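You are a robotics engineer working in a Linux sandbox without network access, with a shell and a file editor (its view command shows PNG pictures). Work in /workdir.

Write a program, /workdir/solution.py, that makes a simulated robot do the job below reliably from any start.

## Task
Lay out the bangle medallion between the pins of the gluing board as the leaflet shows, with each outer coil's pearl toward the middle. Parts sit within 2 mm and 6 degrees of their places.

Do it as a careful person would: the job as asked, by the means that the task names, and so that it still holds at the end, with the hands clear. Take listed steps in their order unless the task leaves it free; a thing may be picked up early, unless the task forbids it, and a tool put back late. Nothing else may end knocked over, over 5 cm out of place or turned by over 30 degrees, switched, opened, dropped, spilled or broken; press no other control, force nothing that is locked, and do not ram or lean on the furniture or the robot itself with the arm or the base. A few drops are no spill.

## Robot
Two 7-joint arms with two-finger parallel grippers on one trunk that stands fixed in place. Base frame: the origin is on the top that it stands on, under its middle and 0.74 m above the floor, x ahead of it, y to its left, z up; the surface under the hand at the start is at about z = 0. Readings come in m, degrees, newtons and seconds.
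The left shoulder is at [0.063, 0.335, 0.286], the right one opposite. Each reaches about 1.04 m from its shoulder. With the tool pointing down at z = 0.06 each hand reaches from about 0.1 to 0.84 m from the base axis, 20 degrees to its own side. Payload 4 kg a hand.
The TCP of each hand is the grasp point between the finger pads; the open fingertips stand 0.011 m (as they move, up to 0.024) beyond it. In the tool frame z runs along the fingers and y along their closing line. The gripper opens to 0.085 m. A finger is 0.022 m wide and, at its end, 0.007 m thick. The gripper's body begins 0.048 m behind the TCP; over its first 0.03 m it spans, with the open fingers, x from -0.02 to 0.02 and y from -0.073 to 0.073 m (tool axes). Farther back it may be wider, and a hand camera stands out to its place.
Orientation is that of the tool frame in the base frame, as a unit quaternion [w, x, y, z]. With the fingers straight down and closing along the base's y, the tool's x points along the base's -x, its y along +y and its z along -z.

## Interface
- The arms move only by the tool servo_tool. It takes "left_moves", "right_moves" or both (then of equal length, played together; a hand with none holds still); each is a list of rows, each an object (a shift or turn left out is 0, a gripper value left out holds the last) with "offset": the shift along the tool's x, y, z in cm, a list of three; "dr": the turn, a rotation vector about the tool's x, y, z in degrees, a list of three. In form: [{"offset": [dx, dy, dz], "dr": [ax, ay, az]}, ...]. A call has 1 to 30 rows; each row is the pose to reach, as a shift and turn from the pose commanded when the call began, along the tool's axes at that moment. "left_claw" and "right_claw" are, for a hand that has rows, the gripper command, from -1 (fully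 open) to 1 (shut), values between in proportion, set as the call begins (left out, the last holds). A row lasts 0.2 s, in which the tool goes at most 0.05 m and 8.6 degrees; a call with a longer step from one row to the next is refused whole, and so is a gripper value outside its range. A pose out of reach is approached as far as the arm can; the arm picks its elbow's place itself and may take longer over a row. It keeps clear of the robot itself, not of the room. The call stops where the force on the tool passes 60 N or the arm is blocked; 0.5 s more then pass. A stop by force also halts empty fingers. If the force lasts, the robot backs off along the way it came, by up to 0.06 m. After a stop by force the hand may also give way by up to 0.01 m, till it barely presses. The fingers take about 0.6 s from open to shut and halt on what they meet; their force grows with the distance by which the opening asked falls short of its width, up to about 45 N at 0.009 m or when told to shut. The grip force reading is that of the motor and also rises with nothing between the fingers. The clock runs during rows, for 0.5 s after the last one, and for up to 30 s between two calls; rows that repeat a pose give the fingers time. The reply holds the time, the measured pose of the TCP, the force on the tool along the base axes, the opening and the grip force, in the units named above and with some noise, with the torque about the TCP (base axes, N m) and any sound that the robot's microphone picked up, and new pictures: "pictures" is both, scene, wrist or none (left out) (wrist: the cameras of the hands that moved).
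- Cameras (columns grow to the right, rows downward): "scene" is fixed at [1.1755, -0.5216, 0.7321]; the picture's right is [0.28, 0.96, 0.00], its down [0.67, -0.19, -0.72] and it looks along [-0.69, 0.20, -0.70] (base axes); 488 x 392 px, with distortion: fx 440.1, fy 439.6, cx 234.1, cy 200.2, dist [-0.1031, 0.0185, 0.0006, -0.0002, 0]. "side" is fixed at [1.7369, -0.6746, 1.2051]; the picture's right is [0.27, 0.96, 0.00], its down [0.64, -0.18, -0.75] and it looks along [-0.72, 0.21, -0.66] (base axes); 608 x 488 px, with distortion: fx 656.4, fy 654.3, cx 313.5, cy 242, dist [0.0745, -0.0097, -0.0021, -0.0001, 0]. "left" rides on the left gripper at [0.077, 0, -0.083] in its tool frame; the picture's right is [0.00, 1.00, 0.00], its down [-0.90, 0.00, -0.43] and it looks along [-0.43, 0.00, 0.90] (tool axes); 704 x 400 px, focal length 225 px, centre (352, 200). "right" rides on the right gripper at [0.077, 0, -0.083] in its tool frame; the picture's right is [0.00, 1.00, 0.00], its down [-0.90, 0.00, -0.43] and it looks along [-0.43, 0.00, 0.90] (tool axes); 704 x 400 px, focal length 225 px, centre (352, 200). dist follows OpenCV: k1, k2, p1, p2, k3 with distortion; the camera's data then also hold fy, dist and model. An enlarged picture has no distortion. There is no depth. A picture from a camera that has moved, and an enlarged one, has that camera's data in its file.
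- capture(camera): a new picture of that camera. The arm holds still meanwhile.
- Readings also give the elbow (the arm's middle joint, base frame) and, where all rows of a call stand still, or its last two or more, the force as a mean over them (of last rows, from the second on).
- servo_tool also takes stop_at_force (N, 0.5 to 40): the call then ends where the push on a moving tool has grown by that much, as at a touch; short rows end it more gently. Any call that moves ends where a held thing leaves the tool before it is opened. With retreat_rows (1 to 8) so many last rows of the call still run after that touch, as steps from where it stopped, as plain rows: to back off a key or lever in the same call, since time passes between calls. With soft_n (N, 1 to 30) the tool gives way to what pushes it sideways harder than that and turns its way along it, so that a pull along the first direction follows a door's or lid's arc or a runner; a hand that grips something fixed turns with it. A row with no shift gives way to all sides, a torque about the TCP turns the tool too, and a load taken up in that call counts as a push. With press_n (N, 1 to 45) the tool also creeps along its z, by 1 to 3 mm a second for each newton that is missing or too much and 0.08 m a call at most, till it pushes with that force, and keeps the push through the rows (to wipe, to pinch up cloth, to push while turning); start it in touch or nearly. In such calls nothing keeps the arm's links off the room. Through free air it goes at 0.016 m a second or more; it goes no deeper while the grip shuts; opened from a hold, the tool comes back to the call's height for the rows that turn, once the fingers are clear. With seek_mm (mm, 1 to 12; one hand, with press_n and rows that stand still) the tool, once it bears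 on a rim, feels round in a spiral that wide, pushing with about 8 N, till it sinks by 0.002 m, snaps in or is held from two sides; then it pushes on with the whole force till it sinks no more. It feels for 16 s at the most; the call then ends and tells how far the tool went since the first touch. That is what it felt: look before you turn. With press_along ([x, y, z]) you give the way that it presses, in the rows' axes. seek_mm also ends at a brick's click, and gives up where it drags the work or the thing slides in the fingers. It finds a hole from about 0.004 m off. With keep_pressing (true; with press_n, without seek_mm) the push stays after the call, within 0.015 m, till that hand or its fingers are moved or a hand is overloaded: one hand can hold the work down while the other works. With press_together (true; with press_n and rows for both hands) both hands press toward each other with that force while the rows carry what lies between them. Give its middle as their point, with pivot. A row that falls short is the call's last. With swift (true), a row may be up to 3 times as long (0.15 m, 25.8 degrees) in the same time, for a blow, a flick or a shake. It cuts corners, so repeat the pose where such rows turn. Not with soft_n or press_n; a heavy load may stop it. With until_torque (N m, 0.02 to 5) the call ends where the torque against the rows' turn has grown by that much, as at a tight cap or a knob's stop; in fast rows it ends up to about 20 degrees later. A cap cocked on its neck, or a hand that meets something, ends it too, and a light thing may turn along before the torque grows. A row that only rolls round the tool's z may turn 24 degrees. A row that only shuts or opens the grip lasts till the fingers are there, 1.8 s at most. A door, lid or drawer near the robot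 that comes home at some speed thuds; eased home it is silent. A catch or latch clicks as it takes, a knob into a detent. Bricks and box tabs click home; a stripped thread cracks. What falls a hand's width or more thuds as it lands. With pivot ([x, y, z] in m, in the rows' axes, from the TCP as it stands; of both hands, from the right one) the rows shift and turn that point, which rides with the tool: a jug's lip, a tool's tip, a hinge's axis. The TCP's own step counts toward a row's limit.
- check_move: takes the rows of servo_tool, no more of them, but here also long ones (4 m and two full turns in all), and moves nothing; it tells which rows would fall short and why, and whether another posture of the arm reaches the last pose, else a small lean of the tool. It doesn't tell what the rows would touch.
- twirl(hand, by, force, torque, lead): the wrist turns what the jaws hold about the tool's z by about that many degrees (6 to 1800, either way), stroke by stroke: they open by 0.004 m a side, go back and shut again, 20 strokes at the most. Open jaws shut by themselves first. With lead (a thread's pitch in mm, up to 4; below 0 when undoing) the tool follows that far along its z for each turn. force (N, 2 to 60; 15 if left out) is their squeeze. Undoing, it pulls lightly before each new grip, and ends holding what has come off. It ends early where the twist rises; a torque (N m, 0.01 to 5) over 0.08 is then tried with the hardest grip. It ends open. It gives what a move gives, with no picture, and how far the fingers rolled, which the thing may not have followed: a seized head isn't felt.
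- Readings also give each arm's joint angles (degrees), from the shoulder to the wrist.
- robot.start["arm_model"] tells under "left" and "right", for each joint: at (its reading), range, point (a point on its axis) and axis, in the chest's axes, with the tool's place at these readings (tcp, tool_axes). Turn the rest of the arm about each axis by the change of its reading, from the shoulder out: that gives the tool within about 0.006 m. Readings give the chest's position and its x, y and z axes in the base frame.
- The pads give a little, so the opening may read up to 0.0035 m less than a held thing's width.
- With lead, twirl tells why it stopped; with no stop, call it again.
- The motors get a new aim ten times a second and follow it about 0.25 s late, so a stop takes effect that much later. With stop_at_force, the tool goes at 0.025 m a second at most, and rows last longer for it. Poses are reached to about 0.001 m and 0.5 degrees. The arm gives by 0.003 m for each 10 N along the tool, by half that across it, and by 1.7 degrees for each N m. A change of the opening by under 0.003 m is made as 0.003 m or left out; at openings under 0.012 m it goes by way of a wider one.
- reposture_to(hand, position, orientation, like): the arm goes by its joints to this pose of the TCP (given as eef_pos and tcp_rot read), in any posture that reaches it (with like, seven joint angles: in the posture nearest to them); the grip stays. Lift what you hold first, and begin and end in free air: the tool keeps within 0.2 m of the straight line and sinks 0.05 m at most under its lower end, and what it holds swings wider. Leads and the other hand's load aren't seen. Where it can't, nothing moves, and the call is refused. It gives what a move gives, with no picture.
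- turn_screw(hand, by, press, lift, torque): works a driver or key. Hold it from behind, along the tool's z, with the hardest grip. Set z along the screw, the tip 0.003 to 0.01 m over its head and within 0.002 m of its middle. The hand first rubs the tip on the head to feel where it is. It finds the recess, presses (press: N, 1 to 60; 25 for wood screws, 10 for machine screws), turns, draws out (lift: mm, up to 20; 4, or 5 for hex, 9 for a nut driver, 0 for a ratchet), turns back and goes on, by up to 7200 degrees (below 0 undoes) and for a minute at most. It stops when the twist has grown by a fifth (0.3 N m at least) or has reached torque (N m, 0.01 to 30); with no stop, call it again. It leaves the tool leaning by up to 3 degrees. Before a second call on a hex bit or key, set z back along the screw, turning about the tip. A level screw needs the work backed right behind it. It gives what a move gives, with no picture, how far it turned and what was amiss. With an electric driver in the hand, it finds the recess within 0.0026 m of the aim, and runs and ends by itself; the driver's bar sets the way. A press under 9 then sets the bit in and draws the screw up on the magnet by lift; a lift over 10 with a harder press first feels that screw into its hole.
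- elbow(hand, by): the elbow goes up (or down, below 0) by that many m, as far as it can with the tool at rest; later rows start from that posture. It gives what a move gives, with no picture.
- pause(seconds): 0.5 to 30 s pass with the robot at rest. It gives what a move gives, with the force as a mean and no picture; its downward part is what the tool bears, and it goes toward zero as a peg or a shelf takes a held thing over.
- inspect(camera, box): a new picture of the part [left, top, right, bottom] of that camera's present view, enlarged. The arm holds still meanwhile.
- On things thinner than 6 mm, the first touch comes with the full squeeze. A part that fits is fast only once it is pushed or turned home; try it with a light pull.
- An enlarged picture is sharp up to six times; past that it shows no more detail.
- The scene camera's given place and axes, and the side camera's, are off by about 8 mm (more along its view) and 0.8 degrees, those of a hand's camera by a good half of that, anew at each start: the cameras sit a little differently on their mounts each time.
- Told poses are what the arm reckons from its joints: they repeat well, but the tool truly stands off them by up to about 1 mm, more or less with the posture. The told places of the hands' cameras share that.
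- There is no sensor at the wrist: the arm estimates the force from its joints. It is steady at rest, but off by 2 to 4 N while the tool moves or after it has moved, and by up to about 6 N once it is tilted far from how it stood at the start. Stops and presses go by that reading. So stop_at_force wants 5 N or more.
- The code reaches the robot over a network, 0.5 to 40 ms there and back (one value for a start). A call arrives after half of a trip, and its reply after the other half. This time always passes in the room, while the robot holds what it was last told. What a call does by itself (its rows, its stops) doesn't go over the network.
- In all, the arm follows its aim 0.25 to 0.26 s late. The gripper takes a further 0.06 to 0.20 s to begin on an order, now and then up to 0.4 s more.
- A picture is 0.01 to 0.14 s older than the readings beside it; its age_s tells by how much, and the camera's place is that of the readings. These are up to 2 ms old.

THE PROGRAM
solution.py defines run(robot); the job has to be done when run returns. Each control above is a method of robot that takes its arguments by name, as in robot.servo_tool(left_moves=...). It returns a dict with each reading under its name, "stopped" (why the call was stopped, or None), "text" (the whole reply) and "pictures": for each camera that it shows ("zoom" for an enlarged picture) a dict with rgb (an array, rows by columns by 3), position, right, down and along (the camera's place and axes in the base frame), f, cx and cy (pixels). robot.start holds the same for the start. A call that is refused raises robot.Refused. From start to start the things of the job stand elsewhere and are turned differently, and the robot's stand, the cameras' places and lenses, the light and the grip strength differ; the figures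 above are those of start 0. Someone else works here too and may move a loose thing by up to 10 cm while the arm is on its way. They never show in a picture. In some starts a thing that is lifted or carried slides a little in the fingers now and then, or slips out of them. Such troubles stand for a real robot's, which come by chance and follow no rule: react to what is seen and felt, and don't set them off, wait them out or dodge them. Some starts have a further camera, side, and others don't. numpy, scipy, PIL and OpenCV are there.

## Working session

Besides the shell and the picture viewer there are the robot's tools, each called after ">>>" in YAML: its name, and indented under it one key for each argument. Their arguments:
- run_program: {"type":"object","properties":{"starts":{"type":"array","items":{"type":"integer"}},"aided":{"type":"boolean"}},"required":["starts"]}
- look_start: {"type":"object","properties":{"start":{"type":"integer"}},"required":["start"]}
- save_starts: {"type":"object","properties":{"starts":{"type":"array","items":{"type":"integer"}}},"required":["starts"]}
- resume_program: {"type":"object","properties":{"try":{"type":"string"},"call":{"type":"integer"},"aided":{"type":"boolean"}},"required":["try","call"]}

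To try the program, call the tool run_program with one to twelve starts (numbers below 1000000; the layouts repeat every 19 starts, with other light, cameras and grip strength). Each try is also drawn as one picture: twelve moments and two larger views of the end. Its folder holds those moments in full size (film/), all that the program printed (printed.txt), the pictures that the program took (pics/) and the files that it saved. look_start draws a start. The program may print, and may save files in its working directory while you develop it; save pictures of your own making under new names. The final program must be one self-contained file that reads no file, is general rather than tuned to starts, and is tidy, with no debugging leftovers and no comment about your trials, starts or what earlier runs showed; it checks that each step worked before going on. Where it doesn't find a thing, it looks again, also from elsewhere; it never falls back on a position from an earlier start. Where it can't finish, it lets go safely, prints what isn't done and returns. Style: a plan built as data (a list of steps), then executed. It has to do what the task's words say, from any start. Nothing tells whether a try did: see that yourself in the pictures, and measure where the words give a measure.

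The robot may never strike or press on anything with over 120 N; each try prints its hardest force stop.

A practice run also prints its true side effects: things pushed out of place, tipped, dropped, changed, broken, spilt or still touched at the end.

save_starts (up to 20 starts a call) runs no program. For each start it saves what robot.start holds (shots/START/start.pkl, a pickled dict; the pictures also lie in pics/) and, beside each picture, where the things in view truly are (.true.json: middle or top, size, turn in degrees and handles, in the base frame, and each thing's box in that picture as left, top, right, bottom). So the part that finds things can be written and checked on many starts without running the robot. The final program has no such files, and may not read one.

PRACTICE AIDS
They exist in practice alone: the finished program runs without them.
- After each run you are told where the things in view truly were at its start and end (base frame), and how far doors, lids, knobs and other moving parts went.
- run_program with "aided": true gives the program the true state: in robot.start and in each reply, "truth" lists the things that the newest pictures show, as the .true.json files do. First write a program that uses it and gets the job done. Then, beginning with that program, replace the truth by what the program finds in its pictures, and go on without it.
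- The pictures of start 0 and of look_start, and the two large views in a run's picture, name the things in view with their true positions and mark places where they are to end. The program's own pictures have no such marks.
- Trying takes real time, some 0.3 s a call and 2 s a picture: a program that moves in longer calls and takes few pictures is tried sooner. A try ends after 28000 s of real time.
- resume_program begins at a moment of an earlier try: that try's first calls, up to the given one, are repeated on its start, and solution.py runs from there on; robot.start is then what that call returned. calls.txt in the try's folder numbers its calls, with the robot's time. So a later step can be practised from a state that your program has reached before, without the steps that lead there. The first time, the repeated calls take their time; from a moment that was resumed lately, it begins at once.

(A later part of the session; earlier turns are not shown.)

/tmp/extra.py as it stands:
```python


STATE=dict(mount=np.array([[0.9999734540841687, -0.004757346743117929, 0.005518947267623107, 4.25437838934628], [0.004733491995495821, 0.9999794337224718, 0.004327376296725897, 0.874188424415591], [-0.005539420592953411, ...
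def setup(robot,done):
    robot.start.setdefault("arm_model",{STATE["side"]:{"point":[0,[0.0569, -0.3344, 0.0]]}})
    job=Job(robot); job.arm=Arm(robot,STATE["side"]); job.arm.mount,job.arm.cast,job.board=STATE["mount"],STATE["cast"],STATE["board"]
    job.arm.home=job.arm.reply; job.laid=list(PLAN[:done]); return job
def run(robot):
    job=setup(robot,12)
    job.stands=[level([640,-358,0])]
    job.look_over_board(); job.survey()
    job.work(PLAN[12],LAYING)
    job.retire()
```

>>> run_program:
  starts: [3,18,7,9,24,11]
  aided: true

```text
start 3: the program ran to its end; ended at 1377 s after 973 calls; force stops 0; side effects: none; picture: runs/070_start3/film.png
truly, at the start (base frame, m): pink centre piece middle [0.46, -0.265, 0.006], turned 142.0 degrees; pearl coil middle [0.683, -0.399, 0.005], turned -58.0 degrees; pearl coil middle [0.717, -0.478, 0.005], turned -163.0 degrees; pearl coil middle [0.608, -0.501, 0.005], turned -153.0 degrees; pearl coil middle [0.652, -0.467, 0.005], turned -60.0 degrees; pearl coil middle [0.571, -0.574, 0.005], turned 91.0 degrees; pearl coil middle [0.683, -0.597, 0.005], turned -111.0 degrees; pearl coil middle [0.528, -0.621, 0.005], turned 153.0 degrees; pearl coil middle [0.658, -0.653, 0.005], turned 32.0 degrees; thin bangle middle [0.384, -0.176, 0.018], turned 135.0 degrees; thin bangle middle [0.315, -0.245, 0.018], turned 135.0 degrees; thin bangle middle [0.246, -0.315, 0.018], turned 135.0 degrees; loose pearl middle [0.414, -0.347, 0.017], turned 132.0 degrees; hanging ring middle [0.341, -0.418, 0.004], turned 139.0 degrees; tight pompom middle [0.581, -0.293, 0.017], turned -172.0 degrees; medallion leaflet middle [0.291, -0.598, 0.133], turned 133.0 degrees
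truly, at the end (base frame, m): pink centre piece middle [0.495, -0.453, 0.024], turned 120.0 degrees; pearl coil middle [0.544, -0.452, 0.023], turned -2.0 degrees; pearl coil middle [0.53, -0.417, 0.023], turned 47.0 degrees; pearl coil middle [0.496, -0.501, 0.023], turned -89.0 degrees; pearl coil middle [0.53, -0.487, 0.023], turned -43.0 degrees; pearl coil middle [0.461, -0.487, 0.023], turned -135.0 degrees; pearl coil middle [0.461, -0.419, 0.024], turned 136.0 degrees; pearl coil middle [0.496, -0.403, 0.023], turned 91.0 degrees; pearl coil middle [0.447, -0.453, 0.024], turned -178.0 degrees; thin bangle middle [0.384, -0.176, 0.018], turned 135.0 degrees; thin bangle middle [0.315, -0.245, 0.018], turned 135.0 degrees; thin bangle middle [0.246, -0.315, 0.018], turned 135.0 degrees; loose pearl middle [0.414, -0.347, 0.017], turned 132.0 degrees; hanging ring middle [0.341, -0.418, 0.004], turned 139.0 degrees; tight pompom middle [0.53, -0.231, 0.017], turned -178.0 degrees; gluing board middle [0.496, -0.453, 0.016], turned 135.0 degrees
coil 3: it doesn't lie on its seat yet.
coil 5: it can't be set down as it is held.
coil 5: the arm stopped short (stopped in row 1 (right hand): the held thing left the tool; the commanded pose is now the measured one).
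coil 5: the arm stopped short (stopped in row 3 (right hand): the held thing left the tool; the commanded pose is now the measured one).
coil 6: it doesn't lie on its seat yet.
coil 8: the fingers closed on nothing.
coil 8: it can't be set down as it is held.
coil 8: it can't be set down as it is held.
coil 8: the fingers closed on nothing.
coil 8: the fingers closed on nothing.
coil 8: the fingers closed on nothing.
coil 8: the fingers closed on nothing.
coil 8: the fingers closed on nothing.
coil 8: the fingers closed on nothing.
coil 8: the fingers closed on nothing.
coil 8: the arm stopped short (stopped in row 2 (right hand): the held thing left the tool; the commanded pose is now the measured one).
real 1118 s, 339 pictures

start 18: the program ran to its end; ended at 544 s after 438 calls; force stops 0; side effects: none; picture: runs/070_start18/film.png
truly, at the start (base frame, m): pink centre piece middle [0.306, 0.448, 0.006], turned -119.0 degrees; pearl coil middle [0.404, 0.622, 0.005], turned 23.0 degrees; pearl coil middle [0.532, 0.678, 0.005], turned -133.0 degrees; pearl coil middle [0.536, 0.587, 0.005], turned -40.0 degrees; pearl coil middle [0.601, 0.669, 0.005], turned 47.0 degrees; pearl coil middle [0.501, 0.627, 0.005], turned -165.0 degrees; pearl coil middle [0.6, 0.557, 0.005], turned -16.0 degrees; pearl coil middle [0.668, 0.484, 0.005], turned -135.0 degrees; pearl coil middle [0.672, 0.566, 0.005], turned 97.0 degrees; thin bangle middle [0.237, 0.339, 0.018], turned -134.0 degrees; thin bangle middle [0.307, 0.271, 0.018], turned -134.0 degrees; thin bangle middle [0.377, 0.202, 0.018], turned -134.0 degrees; loose pearl middle [0.323, 0.351, 0.017], turned -162.0 degrees; hanging ring middle [0.39, 0.379, 0.004], turned -51.0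 degrees; tight pompom middle [0.461, 0.247, 0.017], turned -20.0 degrees; gluing board middle [0.486, 0.461, 0.016], turned -135.0 degrees
truly, at the end (base frame, m): pink centre piece middle [0.487, 0.462, 0.024], turned -126.0 degrees; pearl coil middle [0.487, 0.51, 0.023], turned 92.0 degrees; pearl coil middle [0.453, 0.496, 0.024], turned 135.0 degrees; pearl coil middle [0.534, 0.461, 0.024], turned 0.0 degrees; pearl coil middle [0.487, 0.413, 0.023], turned -92.0 degrees; pearl coil middle [0.522, 0.495, 0.023], turned 46.0 degrees; pearl coil middle [0.52, 0.426, 0.023], turned -44.0 degrees; pearl coil middle [0.438, 0.46, 0.023], turned 180.0 degrees; pearl coil middle [0.451, 0.426, 0.023], turned -135.0 degrees; thin bangle middle [0.237, 0.339, 0.018], turned -134.0 degrees; thin bangle middle [0.307, 0.271, 0.018], turned -134.0 degrees; thin bangle middle [0.377, 0.202, 0.018], turned -134.0 degrees; loose pearl middle [0.323, 0.351, 0.017], turned -162.0 degrees; hanging ring middle [0.39, 0.379, 0.004], turned -51.0 degrees; tight pompom middle [0.461, 0.247, 0.017], turned -20.0 degrees; gluing board middle [0.486, 0.461, 0.016], turned -135.0 degrees
drop it is no longer where it was
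coil 6: it doesn't lie on its seat yet.
real 474 s, 145 pictures

start 7: the program ran to its end; ended at 624 s after 505 calls; force stops 0; side effects: none; picture: runs/070_start7/film.png
truly, at the start (base frame, m): pink centre piece middle [0.459, -0.291, 0.006], turned 149.0 degrees; pearl coil middle [0.667, -0.444, 0.005], turned -54.0 degrees; pearl coil middle [0.718, -0.42, 0.005], turned -177.0 degrees; pearl coil middle [0.635, -0.511, 0.005], turned -137.0 degrees; pearl coil middle [0.728, -0.494, 0.005], turned -45.0 degrees; pearl coil middle [0.568, -0.549, 0.005], turned 61.0 degrees; pearl coil middle [0.686, -0.597, 0.005], turned -105.0 degrees; pearl coil middle [0.496, -0.652, 0.005], turned 157.0 degrees; pearl coil middle [0.525, -0.601, 0.005], turned 18.0 degrees; thin bangle middle [0.393, -0.192, 0.018], turned 130.0 degrees; thin bangle middle [0.318, -0.255, 0.018], turned 130.0 degrees; thin bangle middle [0.242, -0.317, 0.018], turned 130.0 degrees; loose pearl middle [0.366, -0.381, 0.017], turned 134.0 degrees; hanging ring middle [0.629, -0.322, 0.004], turned -93.0 degrees; tight pompom middle [0.293, -0.406, 0.017], turned -44.0 degrees; medallion leaflet middle [0.264, -0.672, 0.133], turned 123.0 degrees
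truly, at the end (base frame, m): pink centre piece middle [0.497, -0.451, 0.024], turned 131.0 degrees; pearl coil middle [0.546, -0.451, 0.023], turned 2.0 degrees; pearl coil middle [0.531, -0.417, 0.024], turned 46.0 degrees; pearl coil middle [0.531, -0.486, 0.023], turned -46.0 degrees; pearl coil middle [0.495, -0.402, 0.023], turned 88.0 degrees; pearl coil middle [0.463, -0.485, 0.023], turned -137.0 degrees; pearl coil middle [0.448, -0.451, 0.023], turned -180.0 degrees; pearl coil middle [0.462, -0.417, 0.023], turned 138.0 degrees; pearl coil middle [0.496, -0.499, 0.023], turned -90.0 degrees; thin bangle middle [0.393, -0.192, 0.018], turned 130.0 degrees; thin bangle middle [0.318, -0.255, 0.018], turned 130.0 degrees; thin bangle middle [0.242, -0.317, 0.018], turned 130.0 degrees; loose pearl middle [0.366, -0.381, 0.017], turned 134.0 degrees; hanging ring middle [0.629, -0.322, 0.004], turned -93.0 degrees; tight pompom middle [0.293, -0.406, 0.017], turned -44.0 degrees; gluing board middle [0.497, -0.451, 0.016], turned 135.0 degrees
centre piece: the arm stopped short (stopped in row 7 (right hand): the held thing left the tool; the commanded pose is now the measured one).
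coil 1: the arm stopped short (stopped in row 11 (right hand): the arm was blocked (upper arm on something outside); the commanded pose is now the measured one).
coil 2: it doesn't lie on its seat yet.
coil 5: the fingers closed on nothing.
real 544 s, 153 pictures

start 9: the program ran to its end; ended at 795 s after 585 calls; force stops 0; side effects: none; picture: runs/070_start9/film.png
truly, at the start (base frame, m): pink centre piece middle [0.471, -0.237, 0.006], turned 37.0 degrees; pearl coil middle [0.711, -0.434, 0.005], turned -64.0 degrees; pearl coil middle [0.686, -0.504, 0.005], turned 141.0 degrees; pearl coil middle [0.619, -0.512, 0.005], turned -134.0 degrees; pearl coil middle [0.653, -0.556, 0.005], turned -34.0 degrees; pearl coil middle [0.565, -0.556, 0.005], turned 80.0 degrees; pearl coil middle [0.623, -0.604, 0.005], turned -85.0 degrees; pearl coil middle [0.488, -0.629, 0.005], turned 146.0 degrees; pearl coil middle [0.589, -0.697, 0.005], turned 4.0 degrees; thin bangle middle [0.391, -0.175, 0.018], turned 136.0 degrees; thin bangle middle [0.323, -0.246, 0.018], turned 136.0 degrees; thin bangle middle [0.255, -0.316, 0.018], turned 136.0 degrees; loose pearl middle [0.39, -0.29, 0.017], turned 123.0 degrees; hanging ring middle [0.179, -0.383, 0.004], turned -114.0 degrees; tight pompom middle [0.364, -0.393, 0.017], turned 126.0 degrees; medallion leaflet middle [0.278, -0.674, 0.133], turned 128.0 degrees
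truly, at the end (base frame, m): pink centre piece middle [0.497, -0.45, 0.024], turned 7.0 degrees; pearl coil middle [0.496, -0.402, 0.023], turned 93.0 degrees; pearl coil middle [0.545, -0.452, 0.023], turned -1.0 degrees; pearl coil middle [0.496, -0.5, 0.023], turned -87.0 degrees; pearl coil middle [0.531, -0.416, 0.023], turned 47.0 degrees; pearl coil middle [0.461, -0.485, 0.023], turned -137.0 degrees; pearl coil middle [0.53, -0.485, 0.023], turned -43.0 degrees; pearl coil middle [0.462, -0.416, 0.023], turned 134.0 degrees; pearl coil middle [0.447, -0.451, 0.023], turned 180.0 degrees; thin bangle middle [0.391, -0.175, 0.018], turned 136.0 degrees; thin bangle middle [0.323, -0.246, 0.018], turned 136.0 degrees; thin bangle middle [0.255, -0.316, 0.018], turned 136.0 degrees; loose pearl middle [0.39, -0.29, 0.017], turned 123.0 degrees; hanging ring middle [0.179, -0.383, 0.004], turned -114.0 degrees; tight pompom middle [0.364, -0.393, 0.017], turned 126.0 degrees; gluing board middle [0.496, -0.451, 0.016], turned 135.0 degrees
coil 1: it doesn't lie on its seat yet.
drop it is no longer where it was
coil 2: it doesn't lie on its seat yet.
coil 5: it doesn't lie on its seat yet.
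real 682 s, 187 pictures

start 24: the program ran to its end; ended at 528 s after 445 calls; force stops 0; side effects: none; picture: runs/070_start24/film.png
truly, at the start (base frame, m): pink centre piece middle [0.302, 0.409, 0.006], turned -66.0 degrees; pearl coil middle [0.509, 0.624, 0.005], turned 48.0 degrees; pearl coil middle [0.589, 0.66, 0.005], turned -70.0 degrees; pearl coil middle [0.537, 0.574, 0.005], turned -34.0 degrees; pearl coil middle [0.622, 0.613, 0.005], turned 44.0 degrees; pearl coil middle [0.605, 0.519, 0.005], turned 162.0 degrees; pearl coil middle [0.744, 0.447, 0.005], turned -34.0 degrees; pearl coil middle [0.663, 0.323, 0.005], turned -156.0 degrees; pearl coil middle [0.709, 0.505, 0.005], turned 130.0 degrees; thin bangle middle [0.287, 0.283, 0.018], turned -132.0 degrees; thin bangle middle [0.359, 0.217, 0.018], turned -132.0 degrees; thin bangle middle [0.431, 0.151, 0.018], turned -132.0 degrees; loose pearl middle [0.432, 0.317, 0.017], turned -129.0 degrees; hanging ring middle [0.439, 0.595, 0.004], turned -53.0 degrees; tight pompom middle [0.537, 0.211, 0.017], turned -80.0 degrees; gluing board middle [0.522, 0.426, 0.016], turned -135.0 degrees
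truly, at the end (base frame, m): pink centre piece middle [0.521, 0.426, 0.024], turned -72.0 degrees; pearl coil middle [0.522, 0.475, 0.023], turned 90.0 degrees; pearl coil middle [0.522, 0.377, 0.023], turned -89.0 degrees; pearl coil middle [0.555, 0.46, 0.024], turned 47.0 degrees; pearl coil middle [0.487, 0.459, 0.024], turned 136.0 degrees; pearl coil middle [0.571, 0.426, 0.023], turned 1.0 degrees; pearl coil middle [0.487, 0.392, 0.023], turned -135.0 degrees; pearl coil middle [0.556, 0.391, 0.023], turned -44.0 degrees; pearl coil middle [0.473, 0.425, 0.024], turned 179.0 degrees; thin bangle middle [0.287, 0.283, 0.018], turned -132.0 degrees; thin bangle middle [0.359, 0.217, 0.018], turned -132.0 degrees; thin bangle middle [0.431, 0.151, 0.018], turned -132.0 degrees; loose pearl middle [0.432, 0.317, 0.017], turned -129.0 degrees; hanging ring middle [0.439, 0.595, 0.004], turned -53.0 degrees; tight pompom middle [0.537, 0.211, 0.017], turned -80.0 degrees; gluing board middle [0.522, 0.425, 0.016], turned -135.0 degrees
coil 3: it doesn't lie on its seat yet.
real 469 s, 135 pictures

start 11: the program ran to its end; ended at 634 s after 490 calls; force stops 0; side effects: none; picture: runs/070_start11/film.png
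truly, at the start (base frame, m): pink centre piece middle [0.527, -0.203, 0.006], turned 21.0 degrees; pearl coil middle [0.656, -0.368, 0.005], turned -49.0 degrees; pearl coil middle [0.73, -0.576, 0.005], turned 153.0 degrees; pearl coil middle [0.61, -0.499, 0.005], turned -151.0 degrees; pearl coil middle [0.667, -0.471, 0.005], turned -59.0 degrees; pearl coil middle [0.559, -0.562, 0.005], turned 82.0 degrees; pearl coil middle [0.635, -0.589, 0.005], turned -71.0 degrees; pearl coil middle [0.522, -0.622, 0.005], turned 154.0 degrees; pearl coil middle [0.56, -0.666, 0.005], turned 21.0 degrees; thin bangle middle [0.395, -0.19, 0.018], turned 138.0 degrees; thin bangle middle [0.33, -0.263, 0.018], turned 138.0 degrees; thin bangle middle [0.264, -0.336, 0.018], turned 138.0 degrees; loose pearl middle [0.405, -0.292, 0.017], turned 162.0 degrees; hanging ring middle [0.368, -0.369, 0.004], turned 143.0 degrees; tight pompom middle [0.326, -0.426, 0.017], turned -29.0 degrees; medallion leaflet middle [0.307, -0.685, 0.133], turned 149.0 degrees
truly, at the end (base frame, m): pink centre piece middle [0.497, -0.45, 0.024], turned -9.0 degrees; pearl coil middle [0.546, -0.45, 0.023], turned 3.0 degrees; pearl coil middle [0.448, -0.451, 0.023], turned -180.0 degrees; pearl coil middle [0.497, -0.499, 0.023], turned -89.0 degrees; pearl coil middle [0.531, -0.485, 0.023], turned -44.0 degrees; pearl coil middle [0.462, -0.485, 0.023], turned -136.0 degrees; pearl coil middle [0.531, -0.416, 0.023], turned 46.0 degrees; pearl coil middle [0.497, -0.402, 0.024], turned 88.0 degrees; pearl coil middle [0.462, -0.416, 0.023], turned 134.0 degrees; thin bangle middle [0.395, -0.19, 0.018], turned 138.0 degrees; thin bangle middle [0.33, -0.263, 0.018], turned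 138.0 degrees; thin bangle middle [0.264, -0.336, 0.018], turned 138.0 degrees; loose pearl middle [0.405, -0.292, 0.017], turned 162.0 degrees; hanging ring middle [0.368, -0.369, 0.004], turned 143.0 degrees; tight pompom middle [0.326, -0.426, 0.017], turned -29.0 degrees; gluing board middle [0.497, -0.451, 0.016], turned 135.0 degrees
coil 1: the fingers closed on nothing.
coil 8: it doesn't lie on its seat yet.
real 554 s, 140 pictures
```

```bash
cd /workdir; ls; ls runs | tail -20; wc -l src/*.py; cat dev/build.sh
```

```text
__pycache__
dev
pics
runs
shots
solution.py
src
start0
066_start131
066_start132
066_start133
066_start134
066_start135
067_start0
067_start5
068_start2
068_start6
068_start8
069_start1
069_start18
069_start3
069_start4
070_start11
070_start18
070_start24
070_start3
070_start7
070_start9
   19 src/00_head.py
   79 src/10_geometry.py
   96 src/20_view.py
   91 src/30_fit.py
   85 src/40_board.py
  227 src/45_parts.py
  208 src/50_arm.py
  113 src/60_ground.py
   46 src/70_plan.py
  731 src/80_job.py
 1695 total
#!/bin/bash
# build.sh final | dev [extra.py]
cd /workdir
if [ "$1" = final ]; then printf '%s\n' "$(cat src/*.py)" > solution.py; else cat src/*.py $2 dev/hook.py > solution.py; fi
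python -m py_compile solution.py && wc -l solution.py
```

```bash
cd /workdir; cat src/80_job.py
```

```text
# ---------------------------------------------------------------- the work

class Job:
    def __init__(self, robot):
        self.robot = robot
        self.arm = self.board = self.leaflet = None
        self.views = []     # those of the last survey
        self.rests, self.stands, self.loose = [], [], []
        self.fallen = []    # where a part that has left the fingers may lie
        self.laid, self.doubtful = [], set()    # steps; the doubtful ones lie only near their seats
        self.held = None    # a Part whose frame is given in the tool's
        self.grips = []     # the tool poses at which the present step has taken hold so far
        self.awkward = []   # the places at which it has found parts that it can't get at
        self.tumbled = False    # whether its part has fallen, and is one that may then lie on its side or its head
        self.pushed = False     # whether its last remedy for a caught bangle was a push
        self.handled = False    # whether a part has been moved since the review began

    # ------------------------------------------------------------ getting ready

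    def prepare(self):
        """Find the board, give the work to the nearer arm, calibrate its camera and survey the table."""
        pictures = self.robot.start["pictures"].values()
        guesses = sorted((spot_board(View(picture), (400, 0), 900, 2.0) for picture in pictures), key=lambda g: -g[0])
        arms = [Arm(self.robot, side) for side in ("left", "right")]
        for _, self.board in guesses:
            self.arm, idle = sorted(arms, key=lambda arm: length(arm.shoulder - origin(self.board)))
            try:
                idle.park()
                self.arm.lift(LOOK_HEIGHT)
                self.arm.sweep(tool_pose([*origin(self.board)[:2], LOOK_HEIGHT], self.outward() + 90))
                self.arm.home = self.arm.reading("joint angles")
                self.seek_board()
                self.calibrate()
                self.survey()
                return
            except Setback as setback:
                print(f"Getting ready: {setback}.")
        raise Setback("the work can't be made out")

    def outward(self):
        return bearing(origin(self.board) - self.arm.shoulder)

    def seek_board(self):
        """Find the board roughly. With parts on it its two ends look alike, and then the lesser turn counts."""
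        for twist in (90, 270):
            self.travel(self.arm.viewpoint(origin(self.board), 330, self.outward() + twist, ahead=12), opening=WIDEST)
            score, board = spot_board(self.arm.look(), origin(self.board), 300, 1.0)
            if score > (0.3 if self.laid else 0.55):
                reverse = self.laid and abs(yaw_of(inverse(self.board) @ board)) > 90
                self.board = board @ about(Z, 180 if reverse else 0)
                return
        raise Setback("the gluing board isn't in sight")

    def look_over_board(self):
        """Measure the board's place from above, from more sides where the light is poor; seek it if it has moved."""
        for _ in range(2):
            best = Fit(self.board, 0, 0)
            for twist in (None, 90, 270):
                view = best.share < 0.62 and self.look_down_at(self.board, 125, twist=twist)
                if view:
                    best = max(best, refit_board(view, self.board, self.taken()), key=lambda found: found.share)
            if best.share > 0.4:
                self.board = level(origin(best.frame), yaw_of(best.frame))
                return
            self.seek_board()
        raise Setback("the board's marks can't be made out")

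    def calibrate(self):
        """Look at the board from all round to learn how the camera sits on the hand."""
        arm, sightings = self.arm, []
        for twist, tilt in ((90, 0), (135, -25), (180, 0), (225, 20), (270, 0)):
            arm.sweep(arm.viewpoint(origin(self.board), 200, self.outward() + twist, tilt, 10))
            view = arm.look(origin(self.board), 85)
            found = refit_board(view, self.board)
            if found.count > 120:
                sightings.append((view.told, inverse(view.camera) @ found.frame))
                arm.mount, self.board = solve_mount(sightings)
                patch = apply(found.frame, lattice(*[np.arange(-20, 21, 4)] * 2, [0]))
                colour = np.nanmedian(view.colours(patch[None])[0], 0)
                arm.cast = arm.cast + colour - colour.mean() - CREAM
        if len(sightings) < 4:
            raise Setback("the board's marks can't be made out")

    def survey(self):
        """Map the leaflet, the holders and the loose parts from above the board."""
        arm, middle, views, points = self.arm, origin(self.board) * [1, 1, 0], [], []
        arm.move(raised(arm.tool, 30), pace=15, opening=WIDEST)
        for twist, shifts in ((270, (-1, 1)), (90, (1, -1))):
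            heading, pair = self.outward() + twist, []
            for shift in shifts:
                aside = shift * toward(self.outward())
                self.travel(arm.viewpoint(middle + 50 * aside, 400, heading))
                pair.append(arm.look())
                views.append(arm.look(middle + 200 * aside + 130 * toward(heading), 210))
            points.append(stereo_points(*pair))
        if self.leaflet is None:
            points = np.vstack(points)
            self.leaflet = find_leaflet(points[length(points[:, :2] - middle[:2]) < WORK_HALF + 100])
        self.views, self.loose = views, [part for part in self.loose if part.traced]
        for kind in dict.fromkeys(step.kind for step in PLAN):
            missing = (sum(step.kind is kind and step not in self.laid for step in PLAN)
                       - sum(part.kind is kind for part in self.loose))
            for frame, view in islice(self.sightings(kind), max(missing, 0)):
                self.note(Part(kind, frame), view)

    def sightings(self, kind):
        """The frames at which the last survey may show a part not yet known, likeliest first, each with its view."""
        screen, given = self.relief(0), []
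        finds = [(score + 0.15 * (height == BOARD_HEIGHT) + 0.1 * (height == STAND_HEIGHT), frame, view)
                 for view in self.views for height in kind.levels
                 for score, frame in spot(view, kind, level([*origin(self.board)[:2], height]), WORK_HALF, 1.25)]
        for _, frame, view in sorted(finds, key=lambda find: -find[0]):
            sight = np.linspace(origin(frame) + 25 * Z, origin(view.camera), 40)
            if (self.may_lie(frame) and self.is_new(kind, frame) and screen.gap(np.eye(4), sight) > 0
                    and all(apart(frame, other) > 14 for other in given)):
                given.append(frame)
                yield frame, view

    def taken(self):
        """Where the parts lie, in the board's frame."""
        return [step.seat for step in self.laid] + [inverse(self.board) @ part.frame for part in self.loose]

    def may_lie(self, frame):
        """Whether a frame has the board's height just where it is over the board."""
        local = origin(inverse(self.board) @ frame)
        return (np.abs(local[:2]) < BOARD_HALF).all() == (origin(frame)[2] > BOARD_HEIGHT - 1)

    def is_new(self, kind, frame):
        """Whether a part there would be none of those known, nor a piece of one."""
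        alike = {COIL: (COIL, CENTRE), PEARL: (PEARL, COIL)}.get(kind, (kind,))
        loose = [part.frame for part in self.loose if part.kind in alike]
        laid = [self.board @ step.seat for step in self.laid if step.kind in alike]
        on_top = 0.65 * kind.body[0][1] + 0.15 * lean_of(frame)
        return (all(apart(frame, other) > 0.7 * kind.radius + 12 for other in loose)
                and all(apart(frame, other) > 12 or origin(frame - other)[2] > on_top for other in laid))

    def note(self, part, view):
        """Enter a loose part, and the holder that it lies on."""
        self.loose.append(part)
        if part.kind is PEARL and part.traced:
            self.stands = [other for other in self.stands if apart(other, part.frame) > 16]
            if abs(origin(part.frame)[2] - STAND_HEIGHT) < 2:
                self.stands.append(level([*origin(part.frame)[:2], 0]))
        rest = find_rest(view, part.frame) if part.kind is BANGLE else None
        if rest is not None:
            self.rests = [other for other in self.rests if apart(other, rest) > 40] + [rest]

    def relief(self, margin, without=None):
        relief = Relief(origin(self.board), margin)
        relief.add_block(self.board, BOARD_HALF, 0)
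        relief.add_post(pose(self.arm.shoulder), 55, 0)
        for x, y, radius, height in PINS:
            relief.add_post(self.board @ pose((x, y, 0)), radius, height)
        for stand in self.stands:
            relief.add_post(stand, 14, STAND_HEIGHT)
        for rest in self.rests:
            relief.add_block(rest, (60, 25), 7)
            for side in (-1, 1):
                relief.add_block(rest @ pose(17 * side * Y), (60, 3), REST_HEIGHT)
        for part in self.loose + [Part(step.kind, self.board @ step.seat) for step in self.laid]:
            for radius, height in part.kind.body if part is not without else ():
                relief.add_post(part.frame, radius, height)
        if self.leaflet is not None:
            relief.add_leaflet(*self.leaflet)
        return relief

    # ------------------------------------------------------------ moving about

    def travel(self, goal, **options):
        """Move through free air, by way of another pose if something stands in the straight way."""
        self.arm.straighten()
        arm, start, relief = self.arm, self.arm.tool, self.relief(2)
        widths = (arm.opening, options.get("opening", arm.opening))
        skin = hand_skin(min(widths), max(widths))
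        if self.held:
            skin = np.vstack([skin, apply(self.held.frame, circle(self.held.kind.radius, 16).points)])
        room = min(6, relief.gap(start, skin) - 1, relief.gap(goal, skin) - 1)

        def clear(first, second):
            poses = arm.path(first, second, 10)
            return arm.spans(poses[:-1]).all() and relief.gap(poses, skin).min() > room

        pace = 25 if self.held else 40
        if not clear(start, goal):
            straight = arm.path(start, goal, 10)
            shifts = pose(lattice(*[np.arange(-150, 151, 50)] * 2, (0, 25, 70, 150)))
            stops = np.concatenate([shifts @ end for end in (start, straight[len(straight) // 2], goal)])
            detours = length(origin(stops - start)) + length(origin(stops - goal)) + origin(stops)[:, 2]
            usable = arm.spans(stops) & (relief.gap(stops, skin) > room)
            stop = next((stop for stop in stops[usable][np.argsort(detours[usable])]
                         if clear(start, stop) and clear(stop, goal)), None)
            if stop is None:
                raise Setback("there is no clear way")
            arm.sweep(stop, pace)
        arm.sweep(goal, pace, **options)

    def go_over(self, frame, slant=3, twist=None):
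        """Bring the camera close over a frame, as near that slant and twist as there is room for; whether there is."""
        arm = self.arm
        heading, tilt, distance = lattice(np.arange(0, 360, 10), np.arange(-50, 21, 10), (165, 200, 250, 320)).T
        tools = arm.viewpoint(origin(frame), distance, heading, tilt, np.clip(slant - tilt, 3, max(slant, 30)))
        astray = np.abs(arm.twist_of(tools) - (twist or arm.twist_of(arm.tool)))
        cost = arm.strain(tools) + distance / 25 + astray / (15 if twist else 60)
        cost[self.relief(4).gap(tools, hand_skin(30, WIDEST)) < 15] = np.inf
        if np.isfinite(cost.min()):
            self.travel(tools[cost.argmin()], opening=WIDEST)
        return np.isfinite(cost.min())

    def look_down_at(self, frame, radius, slant=3, twist=None):
        return self.arm.look(origin(frame), radius) if self.go_over(frame, slant, twist) else None

    def hover(self, tool):
        """The pose straight above at which the hand and its load pass over the work."""
        lowest = apply(tool, hand_skin(0, 0))[:, 2].min()
        if self.held:
            lowest = min(lowest, origin(tool @ self.held.frame)[2])
        return raised(tool, max(CARRY_HEIGHT - lowest, 12))

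    # ------------------------------------------------------------ choosing poses

    def releases(self, step, held, reliefs):
        """The tool poses that leave a part held like this on its seat, and their costs."""
        seats = self.board @ step.seat @ about(Z, np.arange(0, 360, 360 if step.keyed else 7.5))
        tools = seats @ inverse(held)
        skin = hand_skin(step.kind.width, step.kind.width + RELEASE_ROOM)
        drop, wary_drop = (np.maximum(1.0 - relief.gap(tools, skin), 0.4) for relief in reliefs)
        tools = raised(tools, drop)
        cost = self.arm.strain(tools) + (drop + 0.2 * wary_drop) * (2 if step.keyed else 0.2)
        return tools, np.where(drop < LONGEST_DROP, cost, np.inf)

    def grips_on(self, part):
        """The tool poses that could take the part, were it alone, and their costs."""
        arm, kind = self.arm, part.kind
        heading, tilt, aside, depth = lattice(
            np.arange(0, 360, 5), np.arange(-55, 46, 5), np.linspace(-1, 1, 9), (0.75, 1, 1.4, 1.8)).T
        wobbly = kind is COIL and lean_of(part.frame) > 5
        cost = 3 * aside ** 2 + 8 * np.abs(depth - (1.8 if wobbly else 1))
        aside, depth = aside * (PAD_HALF - 0.8 * kind.bite), depth * kind.bite
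        contact = np.column_stack([aside, 0 * tilt, fingertip(kind.width) - depth])
        tools = tool_pose(origin(part.frame @ pose(kind.waist * Z)), heading, tilt) @ pose(-contact)
        cost += arm.strain(tools) + np.abs(arm.twist_of(tools) - arm.twist_of(arm.tool)) / 120
        averted, askew = (part.frame[:3, 2] @ -tools[:, :3, :2]).T    # its face, from the camera and from the pads
        cost += 60 * np.abs(askew) + np.maximum(tilt / 3, 0 if kind.ball else 20 * averted).clip(0)
        for earlier in self.grips:
            cost += 8 * (apart(tools, earlier) < 30) * (np.abs(wrapped(heading - heading_of(earlier))) < 20)
        corners = apply(inverse(part.frame) @ tools, lattice([-PAD_HALF, PAD_HALF], [0], [fingertip(kind.width)]))
        usable = np.isfinite(cost + arm.strain(raised(tools, 40))) & (corners[..., 2].min(1) >= kind.lowest)
        return tools[usable], cost[usable]

    def refusals(self, part):
        """How often the present step has found no room for the fingers at this part."""
        return sum(apart(part.frame, place) < 10 for place in self.awkward)

    def choose_grip(self, step, part):
        """The tool pose and the opening that take the part best, given what stands about it and where it has to go."""
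        tools, plain_cost = self.grips_on(part)
        daring = 0.4 * min(self.refusals(part), 3)
        close, near, wide = (self.relief(margin - daring, part) for margin in MARGINS)
        least, best, width = np.inf, None, part.kind.width
< truncated lines 260-422 >
...height < 1.5 and apart(arm.tool, goal) < 1.5 and turn < 2 and arm.settle(goal):
                break
            if height < 7:
                arm.move(raised(arm.aim, 10 - height), pace=10)
            arm.move(raised(goal, 10), pace=10)
            arm.settle(raised(goal, 10))
            if not arm.lower(goal):
                arm.move(raised(arm.tool, 8), pace=10)
        else:
            raise Setback("it doesn't go down between the pins")
        return self.let_go(self.board @ step.seat)

    def let_go(self, landing):
        """Open the fingers and lift them; gives the part, which counts as loose at its landing place."""
        part = Part(self.held.kind, landing, traced=True)
        self.arm.set_opening(part.kind.width + RELEASE_ROOM)
        self.held = None
        self.loose.append(part)
        self.arm.move(self.hover(self.arm.aim), pace=8)
        return part

    def turn_over(self, step, part):
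        """Bring a coil that lies on its face to a corner of the board; turn it there onto its edge, then its foot."""
        arm, (back, forth), opening = self.arm, QUARTER_TURN, COIL.width + APPROACHES[0][0]

        def hold(height, tilt):
            return tool_pose(np.multiply.outer(height, Z), 0, tilt) @ pose(-PIVOT)

        def tip(spot):
            arm.move(spot @ hold(2 * EDGE_HOLD, forth), pace=3)
            if not arm.lower(spot @ hold(EDGE_HOLD, forth)):
                raise Setback("it doesn't go down on the board")

        seats = (pose(CORNERS)[:, None] @ about(Z, np.arange(0, 360, 10))).reshape(-1, 4, 4)
        swings = self.board @ seats[:, None] @ hold(np.linspace(FACE_HOLD, EDGE_HOLD, 7), np.linspace(back, forth, 7))
        room = self.relief(MARGINS[-1], part).gap(swings, hand_skin(COIL.width, opening)).min(1)
        cost = np.where(room > 0, arm.strain(swings).max(1), np.inf)
        if np.isinf(cost.min()):
            raise Setback("there is no room to turn it over")
        corner = replace(step, seat=seats[cost.argmin()] @ MIRROR, keyed=False)
        self.pick(corner, part)
        self.travel(self.hover(self.choose_release(corner)))
        part = self.set_down(corner)
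        lying = part.frame @ MIRROR
        standing = lying @ pose(5 * X)
        self.travel(self.hover(lying @ hold(FACE_HOLD, 0)), opening=opening)
        arm.move(self.hover(lying @ hold(FACE_HOLD, back)))
        self.take(part, lying @ hold(FACE_HOLD, back))
        tip(lying)
        # While the hand swings back, its fingers stay on both sides of the coil, so that it can't roll away.
        arm.set_opening(COIL.width + RELEASE_ROOM)
        for tilt in np.linspace(forth, back, 4)[1:]:
            arm.move(standing @ hold(EDGE_HOLD, tilt), pace=1.5)
        arm.grasp(COIL.width, COIL.force)
        arm.move(raised(arm.aim, EDGE_HOLD), pace=5)
        tip(standing)
        self.let_go(standing)

    def near_bangle(self, step, part, opening):
        """Bring the hand over a caught bangle and update its frame by the board; gives the bearing down to its seat."""
        lying = inverse(self.board) @ part.frame
        self.travel(tool_pose(origin(self.board) + 65 * Z, self.outward() + 180), opening=opening)
        self.check_board(step)
        part.frame = self.board @ lying
        return bearing(origin(self.board @ step.seat - part.frame) + 25 * part.frame[:3, 2])

    def push_bangle(self, step, part):
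        """Push a bangle that leans on a pin or a coil from within, up over those below it, till it falls home."""
        arm, downhill = self.arm, self.near_bangle(step, part, CENTRE.width + 4.5)
        lying = inverse(self.board) @ part.frame
        slack = np.sqrt(BANGLE_BORE ** 2 - (arm.opening / 2 + 7) ** 2) - PAD_HALF
        depth = max(origin(lying)[2] - BANGLE_BORE * np.sin(np.radians(lean_of(lying))) - 1, DISC + 1)
        middles = tool_pose(origin(self.board) + (depth + fingertip(arm.opening)) * Z, downhill + np.array([0, 180]))
        shift, climb = apart(lying, step.seat), max(origin(step.seat)[2] + 1 - depth, 0)
        beyond, rise = np.transpose([(-3 - shift, 0), (-shift, 0), (-shift / 2, climb / 2), (0, climb), (2.3, climb)])
        push = (pose(np.outer(slack + beyond, toward(downhill)) + np.outer(rise, Z))
                @ middles[arm.strain(middles).argmin()])
        self.travel(self.hover(push[0]))
        if arm.lower(push[0]):
            arm.follow(push[1:], stop_at_force=8)
            arm.move(raised(push[0], climb), pace=3)
        arm.move(self.hover(arm.aim), pace=8)

    def lift_bangle(self, step, part):
        """Spread the fingers inside a bangle that is caught, lift it free and set it level on its seat."""
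        spread = 2 * (np.sqrt(BANGLE_BORE ** 2 - PAD_HALF ** 2) - 7)
        arm, downhill = self.arm, self.near_bangle(step, part, spread - 7)
        seat = pose(origin(self.board @ step.seat))
        holds = tool_pose(fingertip(spread) * Z, downhill + np.array([0, 180]))
        hold = holds[arm.strain(seat @ holds).argmin()]
        depth = origin(self.board)[2] + max(origin(step.seat)[2] + 1.5, DISC + 3.5)
        grip = raised(part.frame, depth - origin(part.frame)[2]) @ about(Z, -yaw_of(part.frame)) @ hold
        self.travel(self.hover(grip))
        if arm.lower(grip):
            arm.set_opening(spread + 4)
            arm.move(raised(arm.aim, 6), pace=3)
            arm.move(raised(seat @ hold, 8), pace=3)
            arm.lower(raised(seat @ hold, 1.2))
            arm.set_opening(spread - 6)
        arm.move(self.hover(arm.aim), pace=8)

    def roll_pearl(self, step, part):
        """Roll a pearl to the middle of its coil, under the edge of one tilted fingertip."""
        arm, miss = self.arm, origin(inverse(self.board @ step.seat) @ part.frame) * [1, 1, 0]
        way = ROLL_HEIGHT * Z + np.outer(np.linspace(1, -1, 5), miss * min(1, 3.5 / length(miss)))
        edge = np.array([-PAD_HALF, ROLL_OPENING / 2 + 3.5, fingertip(ROLL_OPENING)])

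        def stroke():
            return tool_pose(apply(self.board @ step.seat, way), self.outward() + 180, -32) @ pose(-edge)

        self.travel(self.hover(stroke()[0]), opening=ROLL_OPENING)
        self.check_board(step)
        arm.move(raised(stroke()[0], 7), pace=10)
        arm.settle(raised(stroke()[0], 7))
        if arm.lower(stroke()[0]):
            arm.follow(stroke()[1:])
        arm.move(raised(arm.aim, 4), pace=1)
        arm.move(self.hover(arm.aim), pace=8)

    def right(self, step):
        """Bring a fallen pompom to its seat and turn it there, hold by hold, till its foot is hidden; gives it."""
        for _ in range(7):
            part, seat = self.find(step), self.board @ step.seat
            if apart(part.frame, seat) < 20:
                middle = pose(origin(part.frame) + POMPOM.waist * Z)
                views = [self.look_down_at(middle, 30, slant, twist) for slant, twist in ALL_ROUND]
                foot = find_foot(filter(None, views), origin(middle))
                if foot is None:
                    self.tumbled = False
                    return part
                lean = min(np.degrees(np.arctan2(length(foot[:2]), -foot[2])), WIDEST_TURN)
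                part.frame = middle @ about(toward(bearing(foot) - 90), lean) @ pose(-POMPOM.waist * Z)
            self.pick(step, part)
            self.place(replace(step, seat=raised(step.seat, 5))).frame = self.board @ step.seat
            self.arm.move(raised(self.arm.aim, 20), pace=10)
        raise Setback("it doesn't come to stand on its foot")

    def pinch(self, step):
        """Shut the fingers lightly about the seat from two sides; that centres a fluffy part better than sight can."""
        arm, kind = self.arm, step.kind

        def around(turn):
            middle = origin(self.board @ step.seat) + (kind.waist - 5 + fingertip(kind.width)) * Z
            return tool_pose(middle, self.outward() + turn)

        for turn in (135, 225):
            self.travel(self.hover(around(turn)), opening=kind.width + 24)
            self.check_board(step)
            if arm.lower(around(turn)):
                arm.set_opening(kind.width + 1)
                arm.set_opening(kind.width + 14)
            arm.move(self.hover(arm.aim), pace=8)

    def measure(self, step, part):
        """Measure a part that lies about its seat against the board; whether it is seen there."""
        if step.kind is BANGLE:
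            views, guess = [], inverse(self.board) @ part.frame
            for twist in sorted((90, 270), key=lambda twist: abs(twist - self.arm.twist_of(self.arm.tool))):
                view = self.look_down_at(self.board @ step.seat, 45, 30, twist)
                if not view:
                    return False
                self.check_board(step)
                view.told = inverse(self.board) @ view.told
                views.append(view)
            found = top_bangle(views, step.seat, guess)
        else:
            if step.kind.ball:
                self.go_over(self.board @ step.seat)
            self.check_board(step)
            found = self.behold(step.kind, part.frame)
        if found:
            part.frame = self.board @ found.frame if step.kind is BANGLE else found.frame
        return bool(found)

    def attempt(self, step, lenience):
        """One try at a step; gives the part and whether it is then seen on its seat."""
        def done():
            return self.measure(step, part) and seated(step, self.board, part.frame, lenience)

        part = self.right(step) if self.tumbled else self.find(step)
        if np.linalg.det(part.frame) < 0:
            self.turn_over(step, part)
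            return part, False
        close = apart(part.frame, self.board @ step.seat) < 9
        if close and done():
            return part, True
        self.handled = True
        if close and step.kind is BANGLE:
            self.pushed = not self.pushed and apart(part.frame, self.board @ step.seat) < 4
            (self.push_bangle if self.pushed else self.lift_bangle)(step, part)
        elif close and step.kind is PEARL:
            self.roll_pearl(step, part)
        elif not (close and step.pinched):
            self.pick(step, part)
            part = self.place(step)
        if step.pinched:
            self.pinch(step)
        part.frame = self.board @ step.seat
        return part, done()

    def recover(self):
        """Get the hand up and empty after a setback."""
        arm, held = self.arm, self.held
        trail = arm.trail[::-2]
        arm.follow(arm.path(arm.aim, raised(arm.aim, 4), 4))
        if held and not arm.holds:
            self.held, self.tumbled = None, held.kind is POMPOM
            for tool in trail:
                below = level(origin(tool @ held.frame) * [1, 1, 0])
                if all(apart(below, other) > 10 for other in self.fallen):
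                    self.fallen.append(raised(below, 0 if self.may_lie(below) else BOARD_HEIGHT))
        arm.straighten()
        arm.move(self.hover(arm.aim), pace=10)
        if self.held:
            self.travel(self.hover(self.grips[-1]))
            arm.lower(raised(self.grips[-1], 0.5))
            self.let_go(arm.tool @ held.frame)

    def work(self, step, leniences):
        """Carry out a step, judging each result by the next lenience; after a setback, take stock and start afresh."""
        self.grips, self.awkward, self.tumbled, self.pushed = [], [], False, False
        setbacks, shaken = 0, False
        while leniences and setbacks < MOST_SETBACKS:
            try:
                if shaken:
                    self.recover()
                    self.look_over_board()
                if shaken and setbacks > 1:
                    self.survey()
                shaken = False
                part, done = self.attempt(step, leniences[0])
                if done:
                    return self.enter(step, part)
                print(f"{step.name}: it doesn't lie on its seat yet.")
                leniences = leniences[1:]
            except (Setback, self.robot.Refused) as setback:
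                print(f"{step.name}: {setback}.")
                setbacks, shaken = setbacks + 1, True
        self.recover()
        part = self.find(step)
        if apart(part.frame, self.board @ step.seat) > 9:
            raise Setback(f"the {step.name} can't be laid")
        self.enter(step, part)
        self.doubtful.add(step)

    def enter(self, step, part):
        self.loose.remove(part)
        self.laid.append(step)
        self.doubtful.discard(step)

    def review(self):
        """Look at each part again and put it right if need be; whether all could be left as it was."""
        self.handled = False
        self.look_over_board()
        for step in PLAN:
            if not step.covered and step not in self.doubtful:
                self.laid.remove(step)
                self.loose.append(Part(step.kind, self.board @ step.seat, traced=True))
                self.work(step, (step.leeway, *MENDING))
        return not self.handled

    def retire(self):
        """Let go of what is held and take the hand clear of the work."""
        try:
            self.recover()
            self.travel(tool_pose([*origin(self.board)[:2], 200], self.outward() + 180), opening=WIDEST)
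        except (Setback, self.robot.Refused) as setback:
            print(f"The hand can't be taken clear: {setback}.")


def steadied(frame, earlier):
    """A part's new frame, its turn averaged with the earlier one where the change is within what pictures can tell."""
    turn = yaw_of(inverse(earlier) @ frame)
    return frame @ about(Z, -turn / 2) if abs(turn) < 4.5 else frame


def grounded(kind, frame):
    """A part's frame, brought halfway to the height that it must have if it lies flat at one of its levels."""
    misses = origin(frame)[2] - np.array(kind.levels)
    miss = misses[np.abs(misses).argmin()]
    return raised(frame, -0.5 * miss) if abs(miss) < 2 and lean_of(frame) < 3 else frame


def seated(step, board, frame, lenience):
    """Whether a part lies on its seat: within the step's own limits at lenience 0, within the task's at 1."""
    miss = inverse(board @ step.seat) @ frame
    misses = (apart(miss, pose()), abs(origin(miss)[2]), lean_of(miss), abs(yaw_of(miss)) * step.keyed)
    limits = np.array([step.play, step.rise, 4.5, 3.5])
    return bool((misses < limits + lenience * (TOLERANCES - limits)).all())


def run(robot):
    job = Job(robot)
    try:
        job.prepare()
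        for step in PLAN:
            if step.kind.elusive:
                job.seek(step)
        for step in PLAN:
            job.work(step, LAYING)
        for _ in range(2):
            if job.review():
                break
    except (Setback, robot.Refused) as setback:
        print(f"Stopping: {setback}.")
    job.retire()
    left = [step.name for step in PLAN if step not in job.laid or step in job.doubtful]
    print(f"Not done, or not seen to be: {', '.join(left)}." if left else "The medallion is laid out.")
```

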